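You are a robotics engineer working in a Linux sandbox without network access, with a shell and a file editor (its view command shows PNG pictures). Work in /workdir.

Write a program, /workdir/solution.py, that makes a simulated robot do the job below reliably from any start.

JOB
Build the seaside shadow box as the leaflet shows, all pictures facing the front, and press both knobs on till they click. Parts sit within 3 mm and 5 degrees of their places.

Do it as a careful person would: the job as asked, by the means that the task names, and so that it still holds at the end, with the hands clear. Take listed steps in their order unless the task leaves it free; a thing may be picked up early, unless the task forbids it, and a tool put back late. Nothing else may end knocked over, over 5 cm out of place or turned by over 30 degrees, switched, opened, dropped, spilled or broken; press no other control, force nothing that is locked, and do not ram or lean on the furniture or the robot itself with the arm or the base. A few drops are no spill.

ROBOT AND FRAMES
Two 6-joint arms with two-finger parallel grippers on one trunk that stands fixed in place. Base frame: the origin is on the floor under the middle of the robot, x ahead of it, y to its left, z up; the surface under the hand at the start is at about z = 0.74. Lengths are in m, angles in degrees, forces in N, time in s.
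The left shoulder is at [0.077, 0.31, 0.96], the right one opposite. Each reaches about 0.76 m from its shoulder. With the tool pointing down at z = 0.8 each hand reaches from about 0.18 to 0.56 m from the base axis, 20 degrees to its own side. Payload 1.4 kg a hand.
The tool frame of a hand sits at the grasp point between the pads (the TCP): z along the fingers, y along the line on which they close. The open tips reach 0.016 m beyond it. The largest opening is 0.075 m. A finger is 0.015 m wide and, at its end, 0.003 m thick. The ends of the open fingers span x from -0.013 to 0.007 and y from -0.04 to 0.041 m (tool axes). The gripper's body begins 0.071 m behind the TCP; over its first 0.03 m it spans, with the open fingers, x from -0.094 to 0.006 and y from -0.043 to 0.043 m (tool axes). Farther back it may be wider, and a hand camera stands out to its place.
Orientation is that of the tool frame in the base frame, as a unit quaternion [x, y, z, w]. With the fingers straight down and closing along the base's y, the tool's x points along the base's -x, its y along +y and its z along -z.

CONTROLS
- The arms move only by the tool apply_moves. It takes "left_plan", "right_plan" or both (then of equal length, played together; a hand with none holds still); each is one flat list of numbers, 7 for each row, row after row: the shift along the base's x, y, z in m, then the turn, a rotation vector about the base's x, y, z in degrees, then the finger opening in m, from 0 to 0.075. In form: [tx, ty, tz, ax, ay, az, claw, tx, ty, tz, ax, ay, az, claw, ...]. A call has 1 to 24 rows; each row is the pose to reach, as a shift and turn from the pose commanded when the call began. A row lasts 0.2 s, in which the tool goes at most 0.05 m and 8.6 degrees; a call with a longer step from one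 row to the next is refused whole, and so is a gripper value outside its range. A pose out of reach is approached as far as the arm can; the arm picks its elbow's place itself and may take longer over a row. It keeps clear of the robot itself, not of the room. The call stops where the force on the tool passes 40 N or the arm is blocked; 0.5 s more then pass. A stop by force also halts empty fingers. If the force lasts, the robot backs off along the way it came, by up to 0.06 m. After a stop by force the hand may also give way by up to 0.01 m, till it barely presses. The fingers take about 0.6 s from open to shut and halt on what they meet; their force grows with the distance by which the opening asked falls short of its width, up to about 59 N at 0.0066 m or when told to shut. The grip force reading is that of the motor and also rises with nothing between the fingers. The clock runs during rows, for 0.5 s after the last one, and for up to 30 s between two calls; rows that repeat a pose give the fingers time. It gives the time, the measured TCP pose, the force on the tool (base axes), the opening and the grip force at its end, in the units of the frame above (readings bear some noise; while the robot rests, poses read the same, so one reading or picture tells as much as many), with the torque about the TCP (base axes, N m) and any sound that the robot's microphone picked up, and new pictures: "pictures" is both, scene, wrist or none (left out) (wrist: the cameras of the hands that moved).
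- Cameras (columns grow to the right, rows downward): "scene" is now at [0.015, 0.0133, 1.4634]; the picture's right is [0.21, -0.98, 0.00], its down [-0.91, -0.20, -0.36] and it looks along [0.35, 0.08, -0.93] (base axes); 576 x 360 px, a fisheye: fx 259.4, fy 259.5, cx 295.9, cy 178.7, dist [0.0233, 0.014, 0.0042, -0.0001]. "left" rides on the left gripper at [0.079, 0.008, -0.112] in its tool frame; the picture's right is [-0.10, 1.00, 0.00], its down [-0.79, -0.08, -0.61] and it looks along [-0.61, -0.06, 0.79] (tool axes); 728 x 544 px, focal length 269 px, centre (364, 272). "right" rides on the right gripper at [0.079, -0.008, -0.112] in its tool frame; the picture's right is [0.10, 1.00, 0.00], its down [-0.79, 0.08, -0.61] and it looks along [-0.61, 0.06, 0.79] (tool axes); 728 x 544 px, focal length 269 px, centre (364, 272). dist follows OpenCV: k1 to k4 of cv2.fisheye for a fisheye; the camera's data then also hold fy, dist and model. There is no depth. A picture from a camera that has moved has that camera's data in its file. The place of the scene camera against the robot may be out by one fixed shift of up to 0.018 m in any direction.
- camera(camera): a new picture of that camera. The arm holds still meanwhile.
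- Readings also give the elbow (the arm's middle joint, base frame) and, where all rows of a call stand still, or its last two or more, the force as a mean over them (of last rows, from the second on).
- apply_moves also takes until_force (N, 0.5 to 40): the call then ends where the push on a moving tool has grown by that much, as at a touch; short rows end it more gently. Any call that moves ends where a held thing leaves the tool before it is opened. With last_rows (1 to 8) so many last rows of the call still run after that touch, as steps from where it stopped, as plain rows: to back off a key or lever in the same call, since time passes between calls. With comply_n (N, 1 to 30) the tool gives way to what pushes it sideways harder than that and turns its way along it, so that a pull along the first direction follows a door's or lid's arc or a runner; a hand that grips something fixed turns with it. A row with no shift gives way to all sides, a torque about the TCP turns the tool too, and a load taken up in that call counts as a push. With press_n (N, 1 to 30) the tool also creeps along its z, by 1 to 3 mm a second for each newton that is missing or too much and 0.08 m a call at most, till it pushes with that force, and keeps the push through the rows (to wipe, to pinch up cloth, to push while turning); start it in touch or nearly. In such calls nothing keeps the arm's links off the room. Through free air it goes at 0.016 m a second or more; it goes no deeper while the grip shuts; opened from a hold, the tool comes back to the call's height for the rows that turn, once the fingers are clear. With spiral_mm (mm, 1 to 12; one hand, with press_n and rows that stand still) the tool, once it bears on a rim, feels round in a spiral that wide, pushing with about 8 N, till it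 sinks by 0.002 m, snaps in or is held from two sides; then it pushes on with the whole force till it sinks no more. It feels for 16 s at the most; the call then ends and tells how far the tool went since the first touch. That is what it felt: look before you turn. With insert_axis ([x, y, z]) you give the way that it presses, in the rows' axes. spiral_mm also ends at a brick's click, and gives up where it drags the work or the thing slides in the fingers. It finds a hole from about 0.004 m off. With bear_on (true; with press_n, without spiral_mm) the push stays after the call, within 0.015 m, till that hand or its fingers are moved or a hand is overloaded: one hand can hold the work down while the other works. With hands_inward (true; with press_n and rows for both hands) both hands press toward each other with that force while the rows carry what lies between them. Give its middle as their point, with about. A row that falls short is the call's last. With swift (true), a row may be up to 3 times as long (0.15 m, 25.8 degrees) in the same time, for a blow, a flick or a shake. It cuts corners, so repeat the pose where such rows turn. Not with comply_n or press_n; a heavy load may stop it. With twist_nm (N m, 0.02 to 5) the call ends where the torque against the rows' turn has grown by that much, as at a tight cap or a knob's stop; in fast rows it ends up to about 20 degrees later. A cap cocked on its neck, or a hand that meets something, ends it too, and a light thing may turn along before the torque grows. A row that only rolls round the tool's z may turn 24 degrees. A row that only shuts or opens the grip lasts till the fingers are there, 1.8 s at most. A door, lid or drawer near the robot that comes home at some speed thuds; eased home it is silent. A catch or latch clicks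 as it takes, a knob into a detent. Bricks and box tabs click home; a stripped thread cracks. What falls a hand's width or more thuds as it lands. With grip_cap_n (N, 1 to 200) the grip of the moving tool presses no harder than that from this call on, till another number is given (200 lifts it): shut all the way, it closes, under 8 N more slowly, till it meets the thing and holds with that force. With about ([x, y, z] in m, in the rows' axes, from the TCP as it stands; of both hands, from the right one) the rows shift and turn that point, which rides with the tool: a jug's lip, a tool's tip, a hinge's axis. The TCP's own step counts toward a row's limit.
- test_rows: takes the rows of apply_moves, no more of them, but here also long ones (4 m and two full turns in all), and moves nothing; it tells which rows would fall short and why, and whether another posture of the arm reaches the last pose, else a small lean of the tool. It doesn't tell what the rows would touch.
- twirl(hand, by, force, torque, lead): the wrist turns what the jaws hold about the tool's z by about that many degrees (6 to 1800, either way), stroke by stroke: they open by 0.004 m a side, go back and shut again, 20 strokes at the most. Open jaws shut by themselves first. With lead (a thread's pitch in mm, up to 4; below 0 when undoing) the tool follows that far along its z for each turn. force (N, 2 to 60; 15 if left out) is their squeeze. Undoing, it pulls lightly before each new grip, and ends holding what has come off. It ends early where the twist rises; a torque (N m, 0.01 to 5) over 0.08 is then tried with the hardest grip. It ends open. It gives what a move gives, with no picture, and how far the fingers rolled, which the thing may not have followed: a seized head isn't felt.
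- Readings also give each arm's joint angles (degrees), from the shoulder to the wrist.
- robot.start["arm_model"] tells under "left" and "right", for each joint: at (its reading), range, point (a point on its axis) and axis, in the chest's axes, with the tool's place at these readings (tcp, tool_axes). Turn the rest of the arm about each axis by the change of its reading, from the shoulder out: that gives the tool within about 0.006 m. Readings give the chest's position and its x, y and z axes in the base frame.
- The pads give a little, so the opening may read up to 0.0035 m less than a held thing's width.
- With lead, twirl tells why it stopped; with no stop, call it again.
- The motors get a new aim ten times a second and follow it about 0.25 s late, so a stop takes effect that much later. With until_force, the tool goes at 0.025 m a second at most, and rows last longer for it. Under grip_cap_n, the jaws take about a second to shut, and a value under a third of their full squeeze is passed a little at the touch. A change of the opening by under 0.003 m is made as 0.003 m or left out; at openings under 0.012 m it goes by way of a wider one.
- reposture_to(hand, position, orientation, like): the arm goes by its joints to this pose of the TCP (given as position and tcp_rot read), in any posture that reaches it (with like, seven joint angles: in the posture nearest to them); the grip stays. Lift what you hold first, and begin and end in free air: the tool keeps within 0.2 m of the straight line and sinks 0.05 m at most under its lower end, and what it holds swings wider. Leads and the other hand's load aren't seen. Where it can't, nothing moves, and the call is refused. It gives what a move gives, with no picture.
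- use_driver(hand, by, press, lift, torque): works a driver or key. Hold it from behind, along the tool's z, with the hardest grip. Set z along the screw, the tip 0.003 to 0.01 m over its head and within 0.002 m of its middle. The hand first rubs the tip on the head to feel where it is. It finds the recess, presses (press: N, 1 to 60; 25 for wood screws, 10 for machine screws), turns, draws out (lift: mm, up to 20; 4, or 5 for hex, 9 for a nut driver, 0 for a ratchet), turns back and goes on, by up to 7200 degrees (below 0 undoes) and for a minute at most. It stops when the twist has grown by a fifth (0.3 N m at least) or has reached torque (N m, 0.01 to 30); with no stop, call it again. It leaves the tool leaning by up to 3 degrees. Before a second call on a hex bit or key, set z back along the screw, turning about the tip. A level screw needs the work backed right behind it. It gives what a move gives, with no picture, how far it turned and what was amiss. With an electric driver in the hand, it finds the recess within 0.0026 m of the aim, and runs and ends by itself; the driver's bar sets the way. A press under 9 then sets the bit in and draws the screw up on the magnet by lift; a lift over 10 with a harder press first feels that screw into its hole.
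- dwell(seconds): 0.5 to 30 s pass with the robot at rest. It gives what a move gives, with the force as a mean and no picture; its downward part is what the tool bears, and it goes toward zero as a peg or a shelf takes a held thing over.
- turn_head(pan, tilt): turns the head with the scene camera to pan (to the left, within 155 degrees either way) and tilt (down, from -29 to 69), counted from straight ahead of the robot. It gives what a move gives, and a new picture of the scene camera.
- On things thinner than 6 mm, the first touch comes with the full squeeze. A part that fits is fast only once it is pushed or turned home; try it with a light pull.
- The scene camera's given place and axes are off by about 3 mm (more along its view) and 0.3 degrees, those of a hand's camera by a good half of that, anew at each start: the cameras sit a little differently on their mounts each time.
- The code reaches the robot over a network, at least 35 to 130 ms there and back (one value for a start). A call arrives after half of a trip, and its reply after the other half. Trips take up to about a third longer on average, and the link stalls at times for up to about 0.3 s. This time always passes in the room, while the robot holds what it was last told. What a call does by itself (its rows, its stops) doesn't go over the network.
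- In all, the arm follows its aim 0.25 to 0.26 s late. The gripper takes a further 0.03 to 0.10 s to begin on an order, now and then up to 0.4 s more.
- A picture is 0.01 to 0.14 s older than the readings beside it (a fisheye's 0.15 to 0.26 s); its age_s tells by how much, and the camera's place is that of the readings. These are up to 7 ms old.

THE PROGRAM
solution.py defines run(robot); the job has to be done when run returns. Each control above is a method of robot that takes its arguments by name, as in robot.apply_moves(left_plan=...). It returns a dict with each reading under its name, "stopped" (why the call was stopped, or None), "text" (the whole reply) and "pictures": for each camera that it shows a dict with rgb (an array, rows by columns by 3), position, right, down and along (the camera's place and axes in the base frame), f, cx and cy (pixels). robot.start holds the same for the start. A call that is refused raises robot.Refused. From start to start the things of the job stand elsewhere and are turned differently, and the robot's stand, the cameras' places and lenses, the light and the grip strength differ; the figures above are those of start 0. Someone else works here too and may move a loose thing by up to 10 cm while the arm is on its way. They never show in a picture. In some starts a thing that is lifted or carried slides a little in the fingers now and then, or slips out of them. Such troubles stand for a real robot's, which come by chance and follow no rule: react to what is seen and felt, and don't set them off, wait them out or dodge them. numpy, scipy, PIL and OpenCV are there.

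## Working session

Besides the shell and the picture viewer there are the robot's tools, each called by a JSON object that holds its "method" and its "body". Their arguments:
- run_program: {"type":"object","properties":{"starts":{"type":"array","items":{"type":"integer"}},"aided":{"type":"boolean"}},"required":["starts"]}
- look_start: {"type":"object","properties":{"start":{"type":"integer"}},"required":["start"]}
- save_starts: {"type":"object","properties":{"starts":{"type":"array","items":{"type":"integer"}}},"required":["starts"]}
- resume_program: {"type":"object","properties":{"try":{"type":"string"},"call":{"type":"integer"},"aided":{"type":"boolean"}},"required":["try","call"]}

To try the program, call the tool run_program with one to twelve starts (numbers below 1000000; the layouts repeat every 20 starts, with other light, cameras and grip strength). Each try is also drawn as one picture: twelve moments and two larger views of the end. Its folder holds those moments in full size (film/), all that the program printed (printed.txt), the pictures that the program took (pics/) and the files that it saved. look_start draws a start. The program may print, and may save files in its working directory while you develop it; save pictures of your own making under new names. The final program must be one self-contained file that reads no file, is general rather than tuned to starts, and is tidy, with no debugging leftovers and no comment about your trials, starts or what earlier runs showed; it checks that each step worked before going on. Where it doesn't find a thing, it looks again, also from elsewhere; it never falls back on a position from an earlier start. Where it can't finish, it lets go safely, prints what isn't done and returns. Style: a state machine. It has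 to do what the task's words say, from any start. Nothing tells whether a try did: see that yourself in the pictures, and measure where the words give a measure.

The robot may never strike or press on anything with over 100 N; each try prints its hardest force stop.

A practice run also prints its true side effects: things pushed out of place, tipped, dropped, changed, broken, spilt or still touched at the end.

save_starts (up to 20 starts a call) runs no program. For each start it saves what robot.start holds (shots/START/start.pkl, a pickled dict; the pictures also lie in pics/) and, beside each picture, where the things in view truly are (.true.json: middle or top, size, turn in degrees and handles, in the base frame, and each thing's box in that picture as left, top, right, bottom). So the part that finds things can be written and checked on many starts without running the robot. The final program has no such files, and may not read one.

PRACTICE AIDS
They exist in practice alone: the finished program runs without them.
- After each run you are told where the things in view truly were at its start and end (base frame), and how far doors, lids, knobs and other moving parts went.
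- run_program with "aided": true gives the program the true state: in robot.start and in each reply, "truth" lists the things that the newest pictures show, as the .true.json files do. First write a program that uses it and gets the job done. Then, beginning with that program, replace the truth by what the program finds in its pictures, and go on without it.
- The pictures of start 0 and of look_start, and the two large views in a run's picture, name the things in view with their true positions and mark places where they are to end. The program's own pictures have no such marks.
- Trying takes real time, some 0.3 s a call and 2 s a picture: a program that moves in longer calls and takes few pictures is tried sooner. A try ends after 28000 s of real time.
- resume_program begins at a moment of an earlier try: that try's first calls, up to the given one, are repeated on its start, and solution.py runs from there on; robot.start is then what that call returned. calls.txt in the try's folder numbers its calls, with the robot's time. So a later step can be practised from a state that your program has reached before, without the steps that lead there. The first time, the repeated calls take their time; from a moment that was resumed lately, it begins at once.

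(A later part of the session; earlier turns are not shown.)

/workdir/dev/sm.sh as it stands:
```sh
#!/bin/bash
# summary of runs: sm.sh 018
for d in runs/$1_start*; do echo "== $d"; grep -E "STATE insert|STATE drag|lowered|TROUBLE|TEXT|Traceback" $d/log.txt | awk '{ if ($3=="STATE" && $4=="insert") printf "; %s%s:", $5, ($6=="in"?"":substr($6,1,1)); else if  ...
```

{"method": "run_program", "body": {"starts": [200,201,202,203,204,205,206,207,208,209,210,211], "aided": true}}

```text
start 200: the program ran to its end; ended at 1149 s after 570 calls; force stops 0; side effects: none; picture: runs/042_start200/film.png
truly, at the start (base frame, m): shadow box frame middle [0.357, -0.117, 0.8], turned 119.0 degrees; surf cutout middle [0.278, 0.306, 0.76], turned -92.0 degrees; beach hut cutout middle [0.274, 0.159, 0.77], turned -92.0 degrees; boat cutout middle [0.329, 0.157, 0.778], turned -92.0 degrees; wave cutout middle [0.333, 0.304, 0.765], turned -92.0 degrees; pier cutout middle [0.394, 0.315, 0.778], turned -92.0 degrees; lighthouse cutout middle [0.389, 0.145, 0.791], turned -92.0 degrees; big wheel cutout middle [0.391, 0.225, 0.791], turned -92.0 degrees; striped side panel middle [0.468, 0.304, 0.792], turned -92.0 degrees; striped side panel middle [0.465, 0.172, 0.792], turned -92.0 degrees; sky panel middle [0.501, -0.369, 0.792], turned -91.0 degrees; clear pane middle [0.446, -0.368, 0.792], turned -91.0 degrees; top frame middle [0.303, -0.344, 0.77], turned 141.0 degrees; corner knob middle [0.301, -0.481, 0.756], turned 65.0 degrees; corner knob middle [0.463, -0.497, 0.756], turned 167.0 degrees; cutout board middle [0.382, 0.241, 0.75], turned -92.0 degrees
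truly, at the end (base frame, m): shadow box frame middle [0.333, -0.055, 0.8], turned 37.0 degrees; surf cutout middle [0.355, -0.084, 0.766], turned 37.0 degrees; beach hut cutout middle [0.314, -0.09, 0.776], turned 37.0 degrees; boat cutout middle [0.374, -0.046, 0.784], turned 36.0 degrees; wave cutout middle [0.333, -0.054, 0.771], turned 37.0 degrees; pier cutout middle [0.296, -0.059, 0.784], turned 37.0 degrees; lighthouse cutout middle [0.359, -0.01, 0.797], turned 37.0 degrees; big wheel cutout middle [0.314, -0.023, 0.797], turned 37.0 degrees; striped side panel middle [0.399, -0.006, 0.798], turned 127.0 degrees; striped side panel middle [0.267, -0.104, 0.798], turned -53.0 degrees; sky panel middle [0.299, -0.01, 0.798], turned 37.0 degrees; clear pane middle [0.367, -0.1, 0.798], turned 37.0 degrees; top frame middle [0.334, -0.055, 0.858], turned -143.0 degrees; corner knob middle [0.365, 0.037, 0.859], turned -107.0 degrees; corner knob middle [0.301, -0.147, 0.859], turned -127.0 degrees; panel board middle [0.385, -0.396, 0.75], turned -91.0 degrees
The shadow box is built, and both knobs have clicked.
left: 0 real 1137 s

start 201: the program ran to its end; ended at 1129 s after 586 calls; force stops 0; side effects: none; picture: runs/042_start201/film.png
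truly, at the start (base frame, m): shadow box frame middle [0.527, -0.14, 0.8], turned -23.0 degrees; surf cutout middle [0.389, 0.238, 0.76], turned -92.0 degrees; beach hut cutout middle [0.384, 0.091, 0.77], turned -92.0 degrees; boat cutout middle [0.439, 0.09, 0.778], turned -92.0 degrees; wave cutout middle [0.444, 0.237, 0.765], turned -92.0 degrees; pier cutout middle [0.504, 0.248, 0.778], turned -92.0 degrees; lighthouse cutout middle [0.499, 0.078, 0.791], turned -92.0 degrees; big wheel cutout middle [0.502, 0.158, 0.791], turned -92.0 degrees; striped side panel middle [0.579, 0.236, 0.792], turned -92.0 degrees; striped side panel middle [0.575, 0.104, 0.792], turned -92.0 degrees; sky panel middle [0.594, -0.396, 0.792], turned -83.0 degrees; clear pane middle [0.539, -0.402, 0.792], turned -83.0 degrees; top frame middle [0.409, -0.392, 0.769], turned -29.0 degrees; corner knob middle [0.411, -0.553, 0.756], turned -83.0 degrees; corner knob middle [0.459, -0.538, 0.756], turned 110.0 degrees; panel board middle [0.483, -0.439, 0.75], turned -83.0 degrees
truly, at the end (base frame, m): shadow box frame middle [0.398, -0.051, 0.8], turned 0.0 degrees; surf cutout middle [0.398, -0.087, 0.766], turned 0.0 degrees; beach hut cutout middle [0.362, -0.067, 0.776], turned 0.0 degrees; boat cutout middle [0.436, -0.068, 0.784], turned 0.0 degrees; wave cutout middle [0.398, -0.05, 0.771], turned -1.0 degrees; pier cutout middle [0.366, -0.032, 0.784], turned 0.0 degrees; lighthouse cutout middle [0.446, -0.03, 0.797], turned 0.0 degrees; big wheel cutout middle [0.402, -0.013, 0.797], turned 0.0 degrees; striped side panel middle [0.48, -0.051, 0.798], turned -90.0 degrees; striped side panel middle [0.316, -0.05, 0.798], turned -90.0 degrees; sky panel middle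 [0.398, 0.006, 0.798], turned 0.0 degrees; clear pane middle [0.397, -0.107, 0.798], turned 0.0 degrees; top frame middle [0.398, -0.051, 0.858], turned 0.0 degrees; corner knob middle [0.317, -0.105, 0.859], turned 169.0 degrees; panel board middle [0.483, -0.439, 0.75], turned -83.0 degrees
The shadow box is built, and both knobs have clicked.
left: 0 real 1139 s

start 202: the program ran to its end; ended at 1100 s after 563 calls; force stops 0; side effects: none; picture: runs/042_start202/film.png
truly, at the start (base frame, m): shadow box frame middle [0.378, -0.082, 0.8], turned -69.0 degrees; surf cutout middle [0.231, 0.247, 0.76], turned -88.0 degrees; beach hut cutout middle [0.236, 0.1, 0.77], turned -88.0 degrees; boat cutout middle [0.291, 0.102, 0.778], turned -88.0 degrees; wave cutout middle [0.286, 0.249, 0.765], turned -88.0 degrees; pier cutout middle [0.346, 0.264, 0.778], turned -88.0 degrees; lighthouse cutout middle [0.351, 0.094, 0.791], turned -88.0 degrees; big wheel cutout middle [0.349, 0.174, 0.791], turned -88.0 degrees; striped side panel middle [0.421, 0.257, 0.792], turned -88.0 degrees; striped side panel middle [0.425, 0.125, 0.792], turned -88.0 degrees; sky panel middle [0.457, -0.392, 0.792], turned -92.0 degrees; clear pane middle [0.402, -0.39, 0.792], turned -92.0 degrees; top frame middle [0.294, -0.301, 0.761], turned -179.0 degrees; corner knob middle [0.309, -0.524, 0.756], turned -21.0 degrees; corner knob middle [0.417, -0.527, 0.756], turned -94.0 degrees; cutout board middle [0.338, 0.188, 0.75], turned -88.0 degrees
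truly, at the end (base frame, m): shadow box frame middle [0.314, -0.076, 0.8], turned 22.0 degrees; surf cutout middle [0.327, -0.109, 0.766], turned 22.0 degrees; beach hut cutout middle [0.287, -0.105, 0.776], turned 22.0 degrees; boat cutout middle [0.356, -0.077, 0.784], turned 22.0 degrees; wave cutout middle [0.313, -0.075, 0.771], turned 22.0 degrees; pier cutout middle [0.277, -0.07, 0.784], turned 22.0 degrees; lighthouse cutout middle [0.35, -0.038, 0.797], turned 22.0 degrees; big wheel cutout middle [0.303, -0.041, 0.797], turned 22.0 degrees; striped side panel middle [0.39, -0.045, 0.798], turned -68.0 degrees; striped side panel middle [0.237, -0.107, 0.798], turned -68.0 degrees; sky panel middle [0.292, -0.024, 0.798], turned 22.0 degrees; clear pane middle [0.335, -0.128, 0.798], turned 23.0 degrees; top frame middle [0.314, -0.075, 0.858], turned -158.0 degrees; corner knob middle [0.367, 0.005, 0.859], turned -89.0 degrees; corner knob middle [0.26, -0.157, 0.859], turned -102.0 degrees; panel board middle [0.34, -0.417, 0.75], turned -92.0 degrees
The shadow box is built, and both knobs have clicked.
left: 0 real 1105 s

start 203: the program ran to its end; ended at 1056 s after 540 calls; force stops 0; side effects: none; picture: runs/042_start203/film.png
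truly, at the start (base frame, m): shadow box frame middle [0.444, -0.122, 0.8], turned -64.0 degrees; surf cutout middle [0.292, 0.251, 0.76], turned -89.0 degrees; beach hut cutout middle [0.295, 0.104, 0.77], turned -89.0 degrees; boat cutout middle [0.35, 0.105, 0.778], turned -89.0 degrees; wave cutout middle [0.347, 0.252, 0.765], turned -89.0 degrees; pier cutout middle [0.407, 0.266, 0.778], turned -89.0 degrees; lighthouse cutout middle [0.41, 0.096, 0.791], turned -89.0 degrees; big wheel cutout middle [0.409, 0.176, 0.791], turned -89.0 degrees; striped side panel middle [0.482, 0.259, 0.792], turned -89.0 degrees; striped side panel middle [0.485, 0.127, 0.792], turned -89.0 degrees; sky panel middle [0.474, -0.415, 0.792], turned -92.0 degrees; clear pane middle [0.419, -0.413, 0.792], turned -92.0 degrees; top frame middle [0.26, -0.4, 0.768], turned -23.0 degrees; corner knob middle [0.297, -0.55, 0.756], turned 101.0 degrees; corner knob middle [0.349, -0.563, 0.756], turned 125.0 degrees; panel board middle [0.358, -0.441, 0.75], turned -92.0 degrees
truly, at the end (base frame, m): shadow box frame middle [0.315, -0.064, 0.8], turned 0.0 degrees; surf cutout middle [0.315, -0.1, 0.766], turned 0.0 degrees; boat cutout middle [0.353, -0.081, 0.784], turned 0.0 degrees; wave cutout middle [0.315, -0.063, 0.771], turned 0.0 degrees; lighthouse cutout middle [0.363, -0.043, 0.797], turned 0.0 degrees; big wheel cutout middle [0.32, -0.027, 0.797], turned 0.0 degrees; striped side panel middle [0.398, -0.065, 0.798], turned -91.0 degrees; striped side panel middle [0.233, -0.063, 0.798], turned -91.0 degrees; sky panel middle [0.316, -0.008, 0.798], turned 0.0 degrees; clear pane middle [0.315, -0.12, 0.798], turned 0.0 degrees; top frame middle [0.316,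 -0.064, 0.858], turned 0.0 degrees; corner knob middle [0.396, -0.01, 0.859], turned 41.0 degrees; corner knob middle [0.234, -0.118, 0.859], turned 155.0 degrees; panel board middle [0.358, -0.441, 0.75], turned -92.0 degrees; cutout board middle [0.398, 0.191, 0.75], turned -89.0 degrees; red tape gun middle [0.399, -0.778, 0.769], turned 0.0 degrees
The shadow box is built, and both knobs have clicked.
left: 0 real 1032 s

start 204: the program ran to its end; ended at 1164 s after 568 calls; force stops 0; side effects: none; picture: runs/042_start204/film.png
truly, at the start (base frame, m): shadow box frame middle [0.462, 0.087, 0.8], turned -83.0 degrees; surf cutout middle [0.344, 0.413, 0.76], turned -91.0 degrees; beach hut cutout middle [0.341, 0.266, 0.77], turned -91.0 degrees; boat cutout middle [0.396, 0.265, 0.778], turned -91.0 degrees; wave cutout middle [0.399, 0.412, 0.765], turned -91.0 degrees; pier cutout middle [0.459, 0.423, 0.778], turned -91.0 degrees; lighthouse cutout middle [0.456, 0.253, 0.791], turned -91.0 degrees; big wheel cutout middle [0.458, 0.333, 0.791], turned -91.0 degrees; striped side panel middle [0.534, 0.413, 0.792], turned -91.0 degrees; striped side panel middle [0.531, 0.281, 0.792], turned -91.0 degrees; sky panel middle [0.521, -0.202, 0.792], turned -91.0 degrees; clear pane middle [0.466, -0.201, 0.792], turned -91.0 degrees; top frame middle [0.298, -0.136, 0.764], turned -105.0 degrees; corner knob middle [0.318, -0.333, 0.756], turned -91.0 degrees; corner knob middle [0.383, -0.335, 0.756], turned -91.0 degrees; cutout board middle [0.448, 0.349, 0.75], turned -91.0 degrees
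truly, at the end (base frame, m): shadow box frame middle [0.331, 0.064, 0.8], turned 74.0 degrees; surf cutout middle [0.366, 0.054, 0.766], turned 74.0 degrees; beach hut cutout middle [0.337, 0.025, 0.776], turned 74.0 degrees; boat cutout middle [0.358, 0.096, 0.784], turned 74.0 degrees; wave cutout middle [0.33, 0.064, 0.771], turned 74.0 degrees; pier cutout middle [0.304, 0.039, 0.784], turned 74.0 degrees; lighthouse cutout middle [0.324, 0.115, 0.797], turned 74.0 degrees; big wheel cutout middle [0.296, 0.078, 0.797], turned 74.0 degrees; striped side panel middle [0.354, 0.143, 0.798], turned 164.0 degrees; striped side panel middle [0.308, -0.015, 0.798], turned 164.0 degrees; sky panel middle [0.276, 0.079, 0.798], turned 74.0 degrees; clear pane middle [0.385, 0.048, 0.798], turned 74.0 degrees; top frame middle [0.331, 0.064, 0.858], turned -106.0 degrees; corner knob middle [0.301, 0.156, 0.859], turned -167.0 degrees; corner knob middle [0.361, -0.029, 0.859], turned 42.0 degrees; red tape gun middle [0.449, -0.577, 0.769], turned 0.0 degrees
truly, parts that move: brown carton left bottom flap turns from 90 (shut) to 0 (open) degrees: 0 at the start, 0 to 0 on the way, 0 at the end
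Trouble: the right arm was stopped: stopped in row 7 (right hand): the held thing left the tool; the commanded pose is now the measured one.
The shadow box is built, and both knobs have clicked.
left: 0 real 1123 s

start 205: the program ran to its end; ended at 1139 s after 569 calls; force stops 0; side effects: none; picture: runs/042_start205/film.png
truly, at the start (base frame, m): shadow box frame middle [0.423, -0.071, 0.8], turned 174.0 degrees; surf cutout middle [0.278, 0.316, 0.76], turned -91.0 degrees; beach hut cutout middle [0.277, 0.169, 0.77], turned -91.0 degrees; boat cutout middle [0.332, 0.168, 0.778], turned -91.0 degrees; wave cutout middle [0.333, 0.315, 0.765], turned -91.0 degrees; pier cutout middle [0.394, 0.328, 0.778], turned -91.0 degrees; lighthouse cutout middle [0.392, 0.158, 0.791], turned -91.0 degrees; big wheel cutout middle [0.393, 0.238, 0.791], turned -91.0 degrees; striped side panel middle [0.468, 0.318, 0.792], turned -91.0 degrees; striped side panel middle [0.467, 0.186, 0.792], turned -91.0 degrees; sky panel middle [0.501, -0.283, 0.792], turned -84.0 degrees; clear pane middle [0.447, -0.288, 0.792], turned -84.0 degrees; top frame middle [0.251, -0.322, 0.763], turned 96.0 degrees; corner knob middle [0.305, -0.455, 0.756], turned -33.0 degrees; corner knob middle [0.38, -0.431, 0.756], turned -84.0 degrees; cutout board middle [0.383, 0.253, 0.75], turned -91.0 degrees
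truly, at the end (base frame, m): shadow box frame middle [0.337, -0.03, 0.8], turned -141.0 degrees; surf cutout middle [0.315, -0.002, 0.766], turned -141.0 degrees; beach hut cutout middle [0.355, 0.005, 0.776], turned -141.0 degrees; boat cutout middle [0.297, -0.041, 0.784], turned -142.0 degrees; wave cutout middle [0.338, -0.031, 0.771], turned -141.0 degrees; pier cutout middle [0.374, -0.025, 0.784], turned -142.0 degrees; lighthouse cutout middle [0.313, -0.076, 0.797], turned -141.0 degrees; big wheel cutout middle [0.357, -0.062, 0.797], turned -141.0 degrees; striped side panel middle [0.272, -0.081, 0.798], turned 129.0 degrees; striped side panel middle [0.401, 0.021, 0.798], turned -52.0 degrees; sky panel middle [0.372, -0.074, 0.798], turned -142.0 degrees; clear pane middle [0.302, 0.014, 0.798], turned -142.0 degrees; top frame middle [0.336, -0.03, 0.858], turned -142.0 degrees; corner knob middle [0.366, 0.062, 0.859], turned 125.0 degrees; corner knob middle [0.308, -0.123, 0.859], turned -16.0 degrees; panel board middle [0.39, -0.324, 0.75], turned -84.0 degrees
The shadow box is built, and both knobs have clicked.
left: 0 real 1157 s

start 206: the program ran to its end; ended at 698 s after 324 calls; force stops 0; side effects: none; picture: runs/042_start206/film.png
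truly, at the start (base frame, m): shadow box frame middle [0.512, -0.172, 0.8], turned 32.0 degrees; surf cutout middle [0.377, 0.203, 0.76], turned -88.0 degrees; beach hut cutout middle [0.383, 0.056, 0.77], turned -88.0 degrees; boat cutout middle [0.438, 0.059, 0.778], turned -88.0 degrees; wave cutout middle [0.432, 0.205, 0.765], turned -88.0 degrees; pier cutout middle [0.491, 0.221, 0.778], turned -88.0 degrees; lighthouse cutout middle [0.498, 0.051, 0.791], turned -88.0 degrees; big wheel cutout middle [0.495, 0.131, 0.791], turned -88.0 degrees; striped side panel middle [0.567, 0.215, 0.792], turned -88.0 degrees; striped side panel middle [0.572, 0.083, 0.792], turned -88.0 degrees; sky panel middle [0.584, -0.405, 0.792], turned -88.0 degrees; clear pane middle [0.529, -0.407, 0.792], turned -88.0 degrees; top frame middle [0.38, -0.392, 0.766], turned -177.0 degrees; corner knob middle [0.395, -0.567, 0.756], turned 34.0 degrees; corner knob middle [0.437, -0.558, 0.756], turned 23.0 degrees; panel board middle [0.47, -0.439, 0.75], turned -88.0 degrees
truly, at the end (base frame, m): shadow box frame middle [0.391, -0.089, 0.8], turned 0.0 degrees; surf cutout middle [0.391, -0.125, 0.766], turned 0.0 degrees; beach hut cutout middle [0.355, -0.106, 0.776], turned -1.0 degrees; boat cutout middle [0.429, -0.106, 0.784], turned 0.0 degrees; wave cutout middle [0.391, -0.088, 0.771], turned -1.0 degrees; pier cutout middle [0.359, -0.07, 0.784], turned 0.0 degrees; lighthouse cutout middle [0.457, 0.009, 0.753], turned 179.0 degrees; big wheel cutout middle [0.495, 0.131, 0.791], turned -88.0 degrees; striped side panel middle [0.567, 0.215, 0.792], turned -88.0 degrees; striped side panel middle [0.572, 0.083, 0.792], turned -88.0 degrees; sky panel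 middle [0.584, -0.405, 0.792], turned -88.0 degrees; clear pane middle [0.529, -0.407, 0.792], turned -88.0 degrees; top frame middle [0.38, -0.392, 0.766], turned -177.0 degrees; corner knob middle [0.395, -0.567, 0.756], turned 34.0 degrees; corner knob middle [0.437, -0.558, 0.756], turned 23.0 degrees; panel board middle [0.47, -0.439, 0.75], turned -88.0 degrees
Trouble: the left arm was stopped: stopped in row 4 (left hand): the held thing left the tool; the commanded pose is now the measured one.
Trouble: not in sight: lighthouse.
Trouble: the fingers closed to 0.0 mm on the lighthouse.
Trouble: the fingers closed to 0.0 mm on the lighthouse.
Trouble: the fingers closed to 0.0 mm on the lighthouse.
Trouble: the fingers closed to 0.0 mm on the lighthouse.
Not done: lighthouse, big wheel, left side panel, right side panel, sky, pane, top frame, front knob, back knob.
left: 9 real 658 s

start 207: the program ran to its end; ended at 1091 s after 564 calls; force stops 0; side effects: none; picture: runs/042_start207/film.png
truly, at the start (base frame, m): shadow box frame middle [0.385, -0.056, 0.8], turned 139.0 degrees; surf cutout middle [0.233, 0.314, 0.76], turned -87.0 degrees; beach hut cutout middle [0.24, 0.167, 0.77], turned -87.0 degrees; boat cutout middle [0.295, 0.17, 0.778], turned -87.0 degrees; wave cutout middle [0.288, 0.316, 0.765], turned -87.0 degrees; pier cutout middle [0.347, 0.332, 0.778], turned -87.0 degrees; lighthouse cutout middle [0.355, 0.162, 0.791], turned -87.0 degrees; big wheel cutout middle [0.351, 0.242, 0.791], turned -87.0 degrees; striped side panel middle [0.422, 0.327, 0.792], turned -87.0 degrees; striped side panel middle [0.429, 0.195, 0.792], turned -87.0 degrees; sky panel middle [0.433, -0.337, 0.792], turned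 -83.0 degrees; clear pane middle [0.379, -0.343, 0.792], turned -83.0 degrees; top frame middle [0.238, -0.275, 0.761], turned 172.0 degrees; corner knob middle [0.276, -0.491, 0.756], turned -63.0 degrees; corner knob middle [0.315, -0.487, 0.756], turned -83.0 degrees; cutout board middle [0.341, 0.257, 0.75], turned -87.0 degrees
truly, at the end (base frame, m): shadow box frame middle [0.317, -0.015, 0.8], turned 38.0 degrees; surf cutout middle [0.34, -0.043, 0.766], turned 38.0 degrees; beach hut cutout middle [0.3, -0.05, 0.776], turned 38.0 degrees; boat cutout middle [0.358, -0.005, 0.784], turned 37.0 degrees; wave cutout middle [0.317, -0.014, 0.771], turned 38.0 degrees; pier cutout middle [0.281, -0.019, 0.784], turned 38.0 degrees; lighthouse cutout middle [0.343, 0.031, 0.797], turned 38.0 degrees; big wheel cutout middle [0.298, 0.017, 0.797], turned 38.0 degrees; striped side panel middle [0.383, 0.036, 0.798], turned 128.0 degrees; striped side panel middle [0.253, -0.065, 0.798], turned -52.0 degrees; sky panel middle [0.283, 0.03, 0.798], turned 38.0 degrees; clear pane middle [0.352, -0.059, 0.798], turned 38.0 degrees; top frame middle [0.318, -0.015, 0.858], turned -142.0 degrees; corner knob middle [0.348, 0.078, 0.859], turned -26.0 degrees; corner knob middle [0.287, -0.107, 0.859], turned 45.0 degrees; panel board middle [0.323, -0.38, 0.75], turned -83.0 degrees
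The shadow box is built, and both knobs have clicked.
left: 0 real 1111 s

start 208: the program ran to its end; ended at 1074 s after 547 calls; force stops 0; side effects: none; picture: runs/042_start208/film.png
truly, at the start (base frame, m): shadow box frame middle [0.475, 0.075, 0.8], turned -93.0 degrees; surf cutout middle [0.331, 0.394, 0.76], turned -92.0 degrees; beach hut cutout middle [0.326, 0.247, 0.77], turned -92.0 degrees; boat cutout middle [0.381, 0.245, 0.778], turned -92.0 degrees; wave cutout middle [0.386, 0.392, 0.765], turned -92.0 degrees; pier cutout middle [0.447, 0.403, 0.778], turned -92.0 degrees; lighthouse cutout middle [0.44, 0.233, 0.791], turned -92.0 degrees; big wheel cutout middle [0.443, 0.313, 0.791], turned -92.0 degrees; striped side panel middle [0.521, 0.391, 0.792], turned -92.0 degrees; striped side panel middle [0.516, 0.259, 0.792], turned -92.0 degrees; sky panel middle [0.557, -0.223, 0.792], turned -91.0 degrees; clear pane middle [0.502, -0.223, 0.792], turned -91.0 degrees; top frame middle [0.36, -0.192, 0.769], turned 129.0 degrees; corner knob middle [0.355, -0.356, 0.756], turned -91.0 degrees; corner knob middle [0.515, -0.339, 0.756], turned -171.0 degrees; panel board middle [0.442, -0.252, 0.75], turned -91.0 degrees
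truly, at the end (base frame, m): shadow box frame middle [0.345, 0.058, 0.8], turned -90.0 degrees; surf cutout middle [0.309, 0.058, 0.766], turned -90.0 degrees; beach hut cutout middle [0.328, 0.094, 0.776], turned -90.0 degrees; boat cutout middle [0.328, 0.02, 0.784], turned -90.0 degrees; wave cutout middle [0.346, 0.058, 0.771], turned -90.0 degrees; pier cutout middle [0.364, 0.09, 0.784], turned -90.0 degrees; lighthouse cutout middle [0.366, 0.01, 0.797], turned -90.0 degrees; big wheel cutout middle [0.382, 0.054, 0.797], turned -90.0 degrees; striped side panel middle [0.345, -0.024, 0.798], turned 180.0 degrees; striped side panel middle [0.346, 0.141, 0.798], turned 0.0 degrees; sky panel middle [0.401, 0.058, 0.798], turned -90.0 degrees; clear pane middle [0.288, 0.058, 0.798], turned -90.0 degrees; top frame middle [0.346, 0.058, 0.858], turned -90.0 degrees; corner knob middle [0.291, 0.139, 0.859], turned -61.0 degrees; red tape gun middle [0.449, -0.577, 0.769], turned 0.0 degrees; cutout board middle [0.434, 0.328, 0.75], turned -92.0 degrees
truly, parts that move: brown carton left bottom flap turns from 90 (shut) to 0 (open) degrees: 0 at the start, 0 to 0 on the way, 0 at the end
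The shadow box is built, and both knobs have clicked.
left: 0 real 1109 s

start 209: the program ran to its end; ended at 1137 s after 560 calls; force stops 0; side effects: none; picture: runs/042_start209/film.png
truly, at the start (base frame, m): shadow box frame middle [0.456, -0.013, 0.8], turned -132.0 degrees; surf cutout middle [0.33, 0.399, 0.76], turned -89.0 degrees; beach hut cutout middle [0.332, 0.252, 0.77], turned -89.0 degrees; boat cutout middle [0.387, 0.253, 0.778], turned -89.0 degrees; wave cutout middle [0.385, 0.4, 0.765], turned -89.0 degrees; pier cutout middle [0.445, 0.413, 0.778], turned -89.0 degrees; lighthouse cutout middle [0.447, 0.243, 0.791], turned -89.0 degrees; big wheel cutout middle [0.446, 0.323, 0.791], turned -89.0 degrees; striped side panel middle [0.52, 0.405, 0.792], turned -89.0 degrees; striped side panel middle [0.522, 0.273, 0.792], turned -89.0 degrees; sky panel middle [0.539, -0.291, 0.792], turned -92.0 degrees; clear pane middle [0.484, -0.289, 0.792], turned -92.0 degrees; top frame middle [0.351, -0.221, 0.761], turned -179.0 degrees; corner knob middle [0.313, -0.416, 0.756], turned 60.0 degrees; corner knob middle [0.48, -0.417, 0.756], turned 9.0 degrees; panel board middle [0.422, -0.316, 0.75], turned -92.0 degrees
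truly, at the end (base frame, m): shadow box frame middle [0.401, 0.021, 0.8], turned -131.0 degrees; surf cutout middle [0.375, 0.045, 0.766], turned -131.0 degrees; beach hut cutout middle [0.412, 0.059, 0.776], turned -131.0 degrees; boat cutout middle [0.364, 0.004, 0.784], turned -131.0 degrees; wave cutout middle [0.403, 0.021, 0.771], turned -131.0 degrees; pier cutout middle [0.437, 0.033, 0.784], turned -131.0 degrees; lighthouse cutout middle [0.386, -0.029, 0.797], turned -131.0 degrees; big wheel cutout middle [0.427, -0.006, 0.797], turned -131.0 degrees; striped side panel middle [0.348, -0.041, 0.798], turned 139.0 degrees; striped side panel middle [0.456, 0.083, 0.798], turned -41.0 degrees; sky panel middle [0.444, -0.016, 0.798], turned -131.0 degrees; clear pane middle [0.359, 0.059, 0.798], turned -131.0 degrees; top frame middle [0.401, 0.02, 0.858], turned -131.0 degrees; corner knob middle [0.413, 0.118, 0.859], turned -128.0 degrees; corner knob middle [0.39, -0.075, 0.859], turned 88.0 degrees; panel board middle [0.422, -0.316, 0.75], turned -92.0 degrees
Trouble: the box is not in sight.
The shadow box is built, and both knobs have clicked.
left: 0 real 1102 s

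start 210: the program ran to its end; ended at 1217 s after 604 calls; force stops 0; side effects: none; picture: runs/042_start210/film.png
truly, at the start (base frame, m): shadow box frame middle [0.469, -0.101, 0.8], turned 57.0 degrees; surf cutout middle [0.373, 0.266, 0.76], turned -89.0 degrees; beach hut cutout middle [0.375, 0.119, 0.77], turned -89.0 degrees; boat cutout middle [0.43, 0.119, 0.778], turned -89.0 degrees; wave cutout middle [0.428, 0.266, 0.765], turned -89.0 degrees; pier cutout middle [0.488, 0.28, 0.778], turned -89.0 degrees; lighthouse cutout middle [0.49, 0.11, 0.791], turned -89.0 degrees; big wheel cutout middle [0.489, 0.19, 0.791], turned -89.0 degrees; striped side panel middle [0.563, 0.272, 0.792], turned -89.0 degrees; striped side panel middle [0.565, 0.14, 0.792], turned -89.0 degrees; sky panel middle [0.575, -0.397, 0.792], turned -89.0 degrees; clear pane middle [0.52, -0.399, 0.792], turned -89.0 degrees; top frame middle [0.4, -0.326, 0.761], turned 77.0 degrees; corner knob middle [0.379, -0.537, 0.756], turned -89.0 degrees; corner knob middle [0.488, -0.516, 0.756], turned 39.0 degrees; panel board middle [0.461, -0.43, 0.75], turned -89.0 degrees
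truly, at the end (base frame, m): shadow box frame middle [0.405, -0.073, 0.8], turned 16.0 degrees; surf cutout middle [0.414, -0.108, 0.766], turned 15.0 degrees; beach hut cutout middle [0.374, -0.1, 0.776], turned 16.0 degrees; boat cutout middle [0.446, -0.08, 0.784], turned 15.0 degrees; wave cutout middle [0.404, -0.073, 0.771], turned 16.0 degrees; pier cutout middle [0.369, -0.064, 0.784], turned 16.0 degrees; lighthouse cutout middle [0.446, -0.04, 0.797], turned 15.0 degrees; big wheel cutout middle [0.399, -0.037, 0.797], turned 16.0 degrees; striped side panel middle [0.484, -0.051, 0.798], turned -74.0 degrees; striped side panel middle [0.325, -0.096, 0.798], turned -74.0 degrees; sky panel middle [0.39, -0.019, 0.798], turned 16.0 degrees; clear pane middle [0.42, -0.128, 0.798], turned 16.0 degrees; top frame middle [0.405, -0.074, 0.858], turned 15.0 degrees; corner knob middle [0.468, 0.001, 0.859], turned 136.0 degrees; corner knob middle [0.342, -0.148, 0.859], turned -65.0 degrees; panel board middle [0.449, -0.43, 0.75], turned -89.0 degrees
The shadow box is built, and both knobs have clicked.
left: 0 real 1186 s

start 211: the program ran to its end; ended at 1046 s after 491 calls; force stops 0; side effects: none; picture: runs/042_start211/film.png
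truly, at the start (base frame, m): shadow box frame middle [0.479, -0.038, 0.8], turned -143.0 degrees; surf cutout middle [0.331, 0.301, 0.76], turned -86.0 degrees; beach hut cutout middle [0.342, 0.155, 0.77], turned -86.0 degrees; boat cutout middle [0.397, 0.159, 0.778], turned -86.0 degrees; wave cutout middle [0.386, 0.305, 0.765], turned -86.0 degrees; pier cutout middle [0.445, 0.323, 0.778], turned -86.0 degrees; lighthouse cutout middle [0.458, 0.153, 0.791], turned -86.0 degrees; big wheel cutout middle [0.452, 0.233, 0.791], turned -86.0 degrees; striped side panel middle [0.52, 0.32, 0.792], turned -86.0 degrees; striped side panel middle [0.53, 0.188, 0.792], turned -86.0 degrees; sky panel middle [0.55, -0.315, 0.792], turned -88.0 degrees; clear pane middle [0.495, -0.317, 0.792], turned -88.0 degrees; top frame middle [0.368, -0.277, 0.767], turned 148.0 degrees; corner knob middle [0.383, -0.443, 0.756], turned 168.0 degrees; corner knob middle [0.525, -0.453, 0.756], turned 142.0 degrees; panel board middle [0.436, -0.349, 0.75], turned -88.0 degrees
truly, at the end (base frame, m): shadow box frame middle [0.376, -0.028, 0.8], turned -135.0 degrees; surf cutout middle [0.351, -0.002, 0.766], turned -135.0 degrees; beach hut cutout middle [0.39, 0.01, 0.776], turned -135.0 degrees; boat cutout middle [0.338, -0.042, 0.784], turned -135.0 degrees; wave cutout middle [0.378, -0.028, 0.771], turned -135.0 degrees; pier cutout middle [0.413, -0.018, 0.784], turned -135.0 degrees; lighthouse cutout middle [0.357, -0.076, 0.797], turned -135.0 degrees; big wheel cutout middle [0.4, -0.056, 0.797], turned -135.0 degrees; striped side panel middle [0.318, -0.085, 0.798], turned -45.0 degrees; striped side panel middle [0.435, 0.03, 0.798], turned -45.0 degrees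; sky panel middle [0.525, -0.32, 0.795], turned -88.0 degrees; clear pane middle [0.494, -0.317, 0.793], turned -88.0 degrees; top frame middle [0.368, -0.277, 0.767], turned 148.0 degrees; corner knob middle [0.383, -0.443, 0.756], turned 168.0 degrees; corner knob middle [0.525, -0.453, 0.756], turned 142.0 degrees; panel board middle [0.436, -0.349, 0.75], turned -88.0 degrees
Trouble: the right arm was stopped: stopped in row 6 (right hand): the held thing left the tool; the commanded pose is now the measured one.
Trouble: not in sight: sky.
Trouble: not in sight: sky.
Trouble: not in sight: sky.
Trouble: not in sight: sky.
Trouble: not in sight: sky.
Not done: sky, pane, top frame, front knob, back knob.
left: 5 real 974 s
```

```bash
cd /workdir && dev/sm.sh 042; for s in 206 211 204; do echo "=== $s"; grep -n -B25 -A6 "held thing left" runs/042_start$s/log.txt | head -50 | cut -c1-220; done
```

```text
== runs/042_start200
 [drag]; surf: 0.4; beachh: 0.5; boat: 0.6; wave: 1.0; pier: 1.3; lighthouse: 0.6; bigw: 0.0; lefts: 5.9; rights: -0.1; sky: 0.4; pane: 0.4; topf: 0.9; frontk: -1.1 snap; backk: 2.0 snap
 570 1137 END todo []
== runs/042_start201
 [drag]; surf: 0.9; beachh: 0.6; boat: 2.6 2.4 1.5; wave: 0.6; pier: 0.3; lighthouse: 0.7; bigw: 0.2 [drag]; lefts: 0.6; rights: 0.3; sky: 0.8; pane: 0.5; topf: -0.4; frontk: -0.3 snap; backk: 5.2 3.2 snap
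 586 1139 END todo []
== runs/042_start202
 [drag]; surf: 1.0; beachh: 1.0; boat: 0.7; wave: 0.4; pier: 0.1; lighthouse: 0.6; bigw: 1.3; lefts: 0.6; rights: -0.2; sky: 0.7; pane: 0.7; topf: 0.5; frontk: 0.8 snap; backk: 2.8 snap
 563 1105 END todo []
== runs/042_start203
 [drag]; surf: 0.0; beachh: 0.5; boat: 0.6; wave: 0.4; pier: 0.1; lighthouse: 0.4; bigw: 0.6; lefts: 0.1; rights: 0.4; sky: 0.4; pane: 0.6; topf: -0.0; frontk: 1.3 snap; backk: 1.9 snap
 540 1032 END todo []
== runs/042_start204
 [drag]; surf: 1.0; beachh: 0.8; boat: 0.8; wave: 0.4; pier: -0.4; lighthouse: 0.9; bigw: -0.2; lefts: 1.0; rights: 0.3; sky: 1.4; pane: 0.7 txt@459 !T@460; topf: 0.2; frontk: 2.7 snap; backk: 4.3 snap
 568 1123 END todo []
== runs/042_start205
 [drag]; surf: 0.8; beachh: 0.9; boat: 0.4; wave: 2.0; pier: -0.1; lighthouse: 0.6; bigw: 0.4; lefts: 0.2; rights: 1.3; sky: -0.1; pane: 0.6; topf: -0.4; frontk: -0.1 snap; backk: -0.5 snap
 569 1157 END todo []
== runs/042_start206
 [drag]; surf: 0.9; beachh: 1.1; boat: 0.9; wave: 1.6; pier: 0.7 txt@221 !T@222 !T@245 !T@263 !T@280 !T@299 !T@317
 324  658 END todo ['lighthouse', 'big wheel', 'left side panel', 'right side panel', 'sky', 'pane', 'top frame', 'front knob', 'back knob']
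== runs/042_start207
 [drag]; surf: 0.7; beachh: 0.3; boat: 0.0; wave: -0.3; pier: -0.1; lighthouse: 0.2; bigw: 0.0; lefts: 1.2; rights: 2.0; sky: 0.6; pane: 0.1; topf: 0.4; frontk: 0.1 snap; backk: 1.4 snap
 564 1111 END todo []
== runs/042_start208
 [drag]; surf: 1.1; beachh: 0.4; boat: 0.6; wave: 0.0; pier: 0.1; lighthouse: 0.7; bigw: -0.3; lefts: 0.5; rights: -0.5; sky: 0.3; pane: 1.5; topf: 0.5; frontk: 1.3 snap; backk: 0.4 snap
 547 1109 END todo []
== runs/042_start209
 [drag] !T@21; surf: 0.6; beachh: -0.7; beachh: 1.5; boat: 0.5; wave: 0.7; pier: 0.2; lighthouse: 0.9; bigw: 0.6; lefts: 0.4; rights: 0.7; sky: 0.0; pane: 1.5; topf: 0.6; frontk: 1.1 snap; backk: 1.3 snap
 560 1102 END todo []
== runs/042_start210
 [drag]; surf: 0.7; beachh: 0.5; boat: -0.1; wave: -0.2; pier: 0.1; lighthouse: 1.2; bigw: -0.3 [drag]; lefts: 0.3 [drag]; rights: 1.0 [drag]; sky: 0.9; pane: 1.4; topf: 0.4; frontk: -0.1 snap; backk: 2.3 snap
 604 1186 END todo []
== runs/042_start211
 [drag]; surf: 1.2; beachh: 0.5; boat: 1.0; wave: 0.7; pier: 3.1 1.1; lighthouse: 0.8; bigw: 0.0; lefts: 0.3; rights: 0.3 txt@395 !T@396 !T@417 !T@435 !T@453 !T@471 !T@489
 491  974 END todo ['sky', 'pane', 'top frame', 'front knob', 'back knob']
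=== 206
283- 203  476   look#63L box  500:0.94:0.88 d0.9 (0.3 0.3 0.0)(-0.0 0.0 -0.0) err(9 -3 0) y0.1 t0/0 
284- 203  476     spot pier 157:0.87 d0.5 (-0.0 0.1 -0.0)(0.0 0.0 0.1) err(9 -2 -0) y0.8 t1/1 => (-0.1 0.6 1.2)(0.2 0.9 0.7)
285- 203  476   settle 0 (0.0 0.0 0.0)(-0.2 -0.9 -0.7) -> (0.0 0.0 0.0)(-0.2 -0.9 -0.7)
286- 204  477   jaws 6.7 (-0.3 -1.0 -0.0)(0.2 -0.0 -0.1) F(-0.1 -0.0 -0.4) T(0.03 -0.02 -0.03)
287- 205  478   settle 1 (-0.8 0.8 -1.0)(0.0 -0.9 -0.8) -> (-0.7 0.1 -1.2)(-0.2 -0.9 0.0)
288- 206  478   jaws 6.7 (-0.0 0.0 0.0)(0.0 -0.1 0.1) F(-0.5 0.8 -0.1) T(0.02 -0.03 0.06)
289- 207  479   jaws 15.6 (0.3 -0.0 -0.2)(0.0 0.1 0.1) F(-0.8 0.6 -0.4) T(-0.04 -0.03 0.03)
290- 208  481   look#64L box  500:0.94:0.89 d2.6 (-0.1 -0.3 0.1)(-0.1 0.0 -0.0) err(9 -3 0) y0.1 t0/0 
291- 208  481     spot pier 337:0.72 d2.7 (-0.1 0.5 0.1)(0.5 -0.2 0.5) err(8 -2 -0) y0.6 t1/0 => (-0.1 0.4 0.3)(0.5 -0.2 0.5)
292- 209  484   glide (-0.9 0.1 -2.0)(0.1 -0.1 -0.0) w15.6 F(-2.7 4.1 -0.9) T(-0.03 0.00 0.02)
293- 209  484 STATE inspect pier 
294- 210  485   look#65R box  500:0.93:0.95 d0.4 (0.0 -0.1 -0.0)(-0.0 0.0 0.0) err(9 -3 0) y0.1 t0/0 
295- 210  485     spot pier 500:0.98 d1.1 (-0.1 -0.0 -0.4)(0.1 0.5 -0.0) err(9 -3 -1) y0.6 t1/0 => (-0.2 0.5 -0.1)(0.6 0.3 0.5)
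296- 211  488   look#66L box  500:0.95:0.96 d1.7 (-0.2 0.6 -0.3)(0.0 0.2 0.0) err(9 -3 0) y0.1 t0/0 
297- 211  488     spot pier 205:0.96 d0.4 (-0.0 -0.0 -0.0)(-0.1 -0.0 -0.1) err(9 -3 -1) y0.5 t1/0 => (-0.2 0.4 -0.1)(0.5 0.2 0.4)
298- 211  488 STATE pick lighthouse x0 lean-30 yaw180
299- 213  493   reach left (0.506 0.056 0.864) (0.8 -0.2 -1.7)(-0.1 -0.6 -0.1) q (26 42 72 46 65 -57) off (-0.8 0.6 -0.5 4.6 -0.6 -2.6) w27.6
300- 214  495   look#67L cutout board  500:0.96:0.88 d3.1 (-0.9 1.1 -0.8)(0.2 0.1 0.1) err(8 -2 -1) y0.7 t0/0 BAD:wave 123:0.22
301- 214  495   settle 0 (0.3 0.8 -2.4)(0.0 -0.5 0.0) -> (0.3 0.8 -2.4)(0.0 -0.5 0.0)
302- 215  497   glide (-0.6 0.3 -0.4)(0.1 -0.1 0.1) w27.6 F(0.1 -0.5 0.4) T(0.00 0.01 -0.01)
303- 216  499   look#68L cutout board  500:0.87:0.84 d1.6 (0.2 -0.2 -0.1)(-0.0 0.1 -0.1) err(8 -2 -1) y0.7 t0/0 
304- 217  499   settle 1 (-0.2 0.0 -2.5)(0.0 -0.0 0.0) -> (0.8 0.3 0.2)(-0.1 -0.6 0.3)
305- 218  501   jaws 3.5 (0.1 -0.1 0.1)(-0.0 0.0 0.0) F(-2.9 0.9 0.9) T(0.02 -0.01 -0.01)
306- 219  504   glide (0.1 0.3 0.6)(-0.0 -0.0 0.0) w3.5 F(-0.3 -0.1 -1.5) T(-0.01 -0.02 -0.01)
307- 219  504 STATE carry lighthouse 
308: 221  513    TEXT ['heard: thud', 'stopped in row 4 (left hand): the held thing left the tool; the commanded pose is now the measured one']
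309: 222  514 TROUBLE the left arm was stopped: stopped in row 4 (left hand): the held thing left the tool; the commanded pose is now the measured one
310- 222  514 STATE recover lighthouse 
311- 223  515   jaws 0.0 (-0.1 -0.1 -0.1)(-0.0 -0.0 0.0) F(-0.3 0.2 -0.1) T(0.02 0.01 -0.01)
312- 224  516   jaws 12.0 (-0.2 0.2 0.1)(-0.0 -0.0 -0.1) F(-0.7 1.1 -0.4) T(-0.04 -0.04 -0.01)
313- 225  516   jaws 33.8 (0.0 -0.2 -0.1)(-0.0 0.0 -0.0) F(-0.4 0.2 0.1) T(-0.04 -0.01 0.01)
314- 225  516 STATE survey lighthouse 
315- 227  521   reach left (0.186 0.480 0.990) (-0.5 0.7 -0.9)(-0.2 0.6 0.3) q (-58 -4 106 74 91 -2) off (-0.8 0.5 -0.5 4.6 -0.6 -2.6) w12.0
=== 211
510- 375  795    down (-0.8 -0.5 19.1)(0.2 0.4 0.1) F(0.1 -2.3 0.8) T(0.02 0.04 0.04)
511- 376  796    down (-0.7 -0.9 4.7)(-0.2 -0.3 -0.4) F(1.6 -1.7 -0.2) T(0.01 0.02 0.02)
512- 377  797    down (-1.3 -0.6 -0.7)(-0.1 0.0 -0.1) F(-0.1 0.5 1.6) T(0.12 0.09 0.00)
513- 378  798    relax (-1.4 -1.5 0.3)(-0.1 0.0 -0.2) F(0.5 -1.7 -0.6) T(-0.03 -0.05 0.01)
514- 378  798   lowered (0, 0) h0.3
515- 378  798 STATE release right side panel 
516- 379  799   jaws 28.1 (-0.1 0.3 0.2)(0.0 0.0 -0.0) F(-0.8 0.7 -0.5) T(-0.03 -0.03 -0.01)
517- 380  800   glide (-0.7 -0.5 1.1)(0.0 -0.0 -0.0) w28.1 F(-0.1 -0.6 -0.5) T(-0.03 -0.04 0.00)
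518- 380  800 STATE inspect right side panel 
519- 381  801   look#110R box  500:0.97:0.96 d0.9 (0.5 -0.7 -0.1)(-0.1 -0.0 -0.0) err(5 -2 -0) y0.5 t0/0 
520- 381  802     spot right side panel 500:1.00 d1.7 (-0.3 -0.3 -0.1)(0.3 0.1 -0.1) err(5 -4 -0) y0.4 t0/0 => (-0.2 -0.2 0.1)(0.3 0.1 -0.1)
521- 382  803   look#111L box  500:0.95:0.97 d2.5 (0.2 -0.2 1.1)(-0.1 -0.2 -0.0) err(5 -2 -0) y0.4 t0/0 
522- 382  803     spot right side panel 367:0.95 d1.0 (-0.0 0.3 -0.1)(-0.0 -0.0 -0.0) err(5 -3 -1) y0.3 t0/0 => (-0.3 0.1 -0.1)(0.3 0.1 -0.1)
523- 382  803 STATE pick sky x0 lean-15 yaw-0
524- 384  806   reach right (0.558 -0.319 0.868) (0.4 0.2 1.2)(0.2 -0.3 0.1) q (-2 51 56 71 76 -93) off (0.1 -0.2 0.3 3.4 -0.2 -1.1) w27.8
525- 385  808   look#112R panel board  500:0.92:0.86 d3.5 (2.5 1.2 0.1)(0.4 -0.6 0.1) err(8 -2 -1) y0.5 t0/0 
526- 385  808   settle 0 (-0.6 -0.1 1.7)(-0.1 0.2 0.2) -> (-0.6 -0.1 1.7)(-0.1 0.2 0.2)
527- 386  808   glide (0.3 -1.5 -0.1)(-0.3 0.0 0.2) w27.8 F(-4.2 -0.2 0.7) T(0.04 -0.01 -0.01)
528- 387  810   look#113R panel board  500:0.82:0.78 d1.4 (0.5 0.3 -0.2)(0.1 -0.0 -0.1) err(8 -2 -1) y0.5 t0/0 
529- 390  811   settle 3 (-0.3 -1.7 -2.3)(-0.4 0.1 0.1) -> (0.4 -0.3 0.9)(-0.4 0.3 -0.2)
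530- 391  812   jaws 3.1 (-0.1 -0.5 1.1)(0.2 -0.1 0.1) F(1.0 -0.1 1.7) T(-0.01 -0.02 -0.06)
531- 392  816   glide (-0.0 -0.6 4.9)(-0.5 -0.0 -0.1) w2.9 F(2.7 -0.4 -1.5) T(-0.02 -0.03 -0.01)
532- 392  816 STATE carry sky 
533- 392  816   reach right (0.419 -0.071 0.965) NO WAY
534- 394  822   reach left (0.186 0.480 0.990) (-0.6 1.7 -3.1)(0.2 0.5 0.1) q (-60 -3 103 75 87 -1) off (0.3 -0.0 0.1 4.5 2.5 -3.7) w28.1
535: 395  824    TEXT ['stopped in row 6 (right hand): the held thing left the tool; the commanded pose is now the measured one']
536: 396  824 TROUBLE the right arm was stopped: stopped in row 6 (right hand): the held thing left the tool; the commanded pose is now the measured one
537- 396  824 STATE recover sky 
538- 397  825   jaws 28.1 (-0.2 -0.2 0.1)(-0.1 0.1 0.0) F(0.2 -0.2 -0.1) T(-0.03 0.01 0.00)
539- 398  825   jaws 0.0 (0.0 0.0 0.1)(0.0 0.0 -0.0) F(0.9 -0.2 0.4) T(-0.03 0.03 -0.01)
540- 399  826   jaws 12.0 (0.1 0.0 0.1)(0.0 -0.0 -0.0) F(0.6 -0.0 0.4) T(0.00 0.02 -0.01)
541- 399  826 STATE survey sky 
542- 401  830   reach right (0.186 -0.480 0.990) (0.5 1.5 -0.0)(-0.7 0.3 -0.1) q (-60 -5 107 75 90 -4) off (0.2 -0.1 0.3 3.5 -0.4 -1.0) w12.0
=== 204
592- 446  925     spot pane 500:1.00 d1.9 (-0.1 0.3 0.2)(-0.4 0.0 0.0) err(-1 1 0) y-0.1 t0/0 => (-0.1 0.3 0.5)(-0.4 0.0 0.0)
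593- 447  926   look#123R box  500:0.72:0.92 d3.0 (0.8 1.7 1.0)(0.1 -0.1 0.1) err(-1 0 0) y-0.2 t0/0 
594- 447  926     spot pane 0:0.00 d1.1 (0.0 0.0 0.0)(-0.0 -0.0 0.0) err(-1 1 0) y-0.2 t0/0 => (-0.0 0.3 0.5)(-0.4 0.0 0.0)
595- 447  926 STATE review top frame 
596- 449  930   reach left (0.186 0.480 0.990) (0.2 0.2 2.4)(0.0 -0.9 0.0) q (-58 -2 105 76 88 -4) off (0.7 -0.1 0.4 2.6 2.2 2.1) w28.0
597- 451  933   reach right (0.323 0.067 0.913) (-1.0 -1.5 -0.6)(-0.3 0.3 0.2) q (63 38 69 69 95 -98) off (0.1 -0.1 0.2 2.8 -0.1 2.1) w28.4
598- 452  935   look#124R box  500:0.77:0.90 d2.6 (1.2 -0.8 1.9)(-0.4 -0.4 0.3) err(-1 0 0) y-0.2 t0/0 
599- 452  935     lean surf (-0.0 0.1 -0.0)(1.4 -0.0 0.0) err(-1 0 -1) y-0.2 t1/0
600- 452  936     lean beach huts (0.1 -0.0 -0.0)(0.1 0.0 0.1) err(-1 -0 -1) y-0.1 t0/0
601- 452  936     lean boat (0.0 0.0 0.0)(0.3 0.0 0.1) err(-1 -0 -0) y-0.1 t0/0
602- 452  937     lean wave (-0.0 0.0 -0.0)(0.2 -0.0 -0.0) err(-1 0 -0) y-0.2 t0/0
603- 452  937     lean pier (0.0 -0.0 -0.0)(0.0 0.0 0.1) err(-1 -0 -1) y-0.1 t0/0
604- 452  938     lean lighthouse (-0.0 -0.0 0.0)(0.1 -0.0 0.0) err(-1 0 -1) y-0.2 t0/0
605- 452  938     lean big wheel (-0.0 -0.0 0.0)(-0.2 -0.0 0.1) err(-0 0 -1) y-0.1 t0/0
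606- 452  938 STATE arrange top frame 
607- 452  940 STATE pick top frame x0 lean-15 yaw180
608- 454  944   reach right (0.294 -0.138 0.808) (-0.1 -1.0 -2.2)(-0.0 0.0 0.2) q (41 7 138 15 89 -37) off (0.0 -0.1 0.2 2.9 -0.2 2.2) w38.2
609- 455  946   look#125R panel board  500:0.97:0.97 d2.9 (1.8 -1.8 -1.5)(-0.3 -0.3 -0.3) err(-1 -1 -1) y-0.3 t0/0 
610- 455  946     spot top frame 500:0.83 d1.2 (-0.1 -0.1 -0.1)(0.0 -0.0 0.1) err(-1 0 -1) y0.2 t9/9 => 
611- 455  946   settle 0 (-1.4 -0.4 -3.6)(0.2 0.4 -0.0) -> (-1.4 -0.4 -3.6)(0.2 0.4 -0.0)
612- 456  947   glide (0.8 0.4 0.9)(-0.0 -0.0 0.2) w38.2 F(0.4 0.5 1.1) T(-0.04 0.02 -0.02)
613- 457  948   look#126R panel board  500:0.97:0.98 d1.4 (0.0 -0.1 -0.3)(-0.0 -0.1 -0.0) err(-1 -1 -1) y-0.3 t0/0 
614- 457  948     spot top frame 500:0.85 d1.4 (-0.1 -0.1 0.1)(0.1 -0.0 0.0) err(-1 -0 -1) y0.2 t9/9 => 
615- 457  948   settle 0 (0.7 0.4 -1.4)(0.1 0.1 0.2) -> (0.7 0.4 -1.4)(0.1 0.1 0.2)
616- 458  950   jaws 13.2 (0.0 0.4 0.2)(-0.2 0.0 -0.1) F(-0.7 0.1 1.7) T(0.02 -0.06 -0.01)
617: 459  952    TEXT ['stopped in row 7 (right hand): the held thing left the tool; the commanded pose is now the measured one']
618: 460  952 TROUBLE the right arm was stopped: stopped in row 7 (right hand): the held thing left the tool; the commanded pose is now the measured one
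619- 460  952 STATE recover top frame 
620- 461  953   jaws 28.0 (-0.3 -0.3 -0.1)(-0.0 -0.0 -0.0) F(0.1 0.1 0.1) T(0.00 0.01 0.00)
621- 462  953   jaws 0.0 (0.0 0.0 0.0)(0.0 0.0 -0.0) F(0.1 -0.1 0.2) T(0.01 0.03 0.00)
622- 463  954   jaws 12.0 (-0.1 0.0 0.0)(0.0 0.0 -0.0) F(-0.1 -0.1 -0.1) T(0.00 -0.02 -0.02)
623- 463  954 STATE survey top frame 
624- 465  957   reach right (0.186 -0.480 0.990) (-0.7 1.9 0.3)(0.1 0.0 -0.1) q (-57 -3 105 76 90 -4) off (0.0 -0.0 0.2 2.7 -0.2 2.1) w12.0
```

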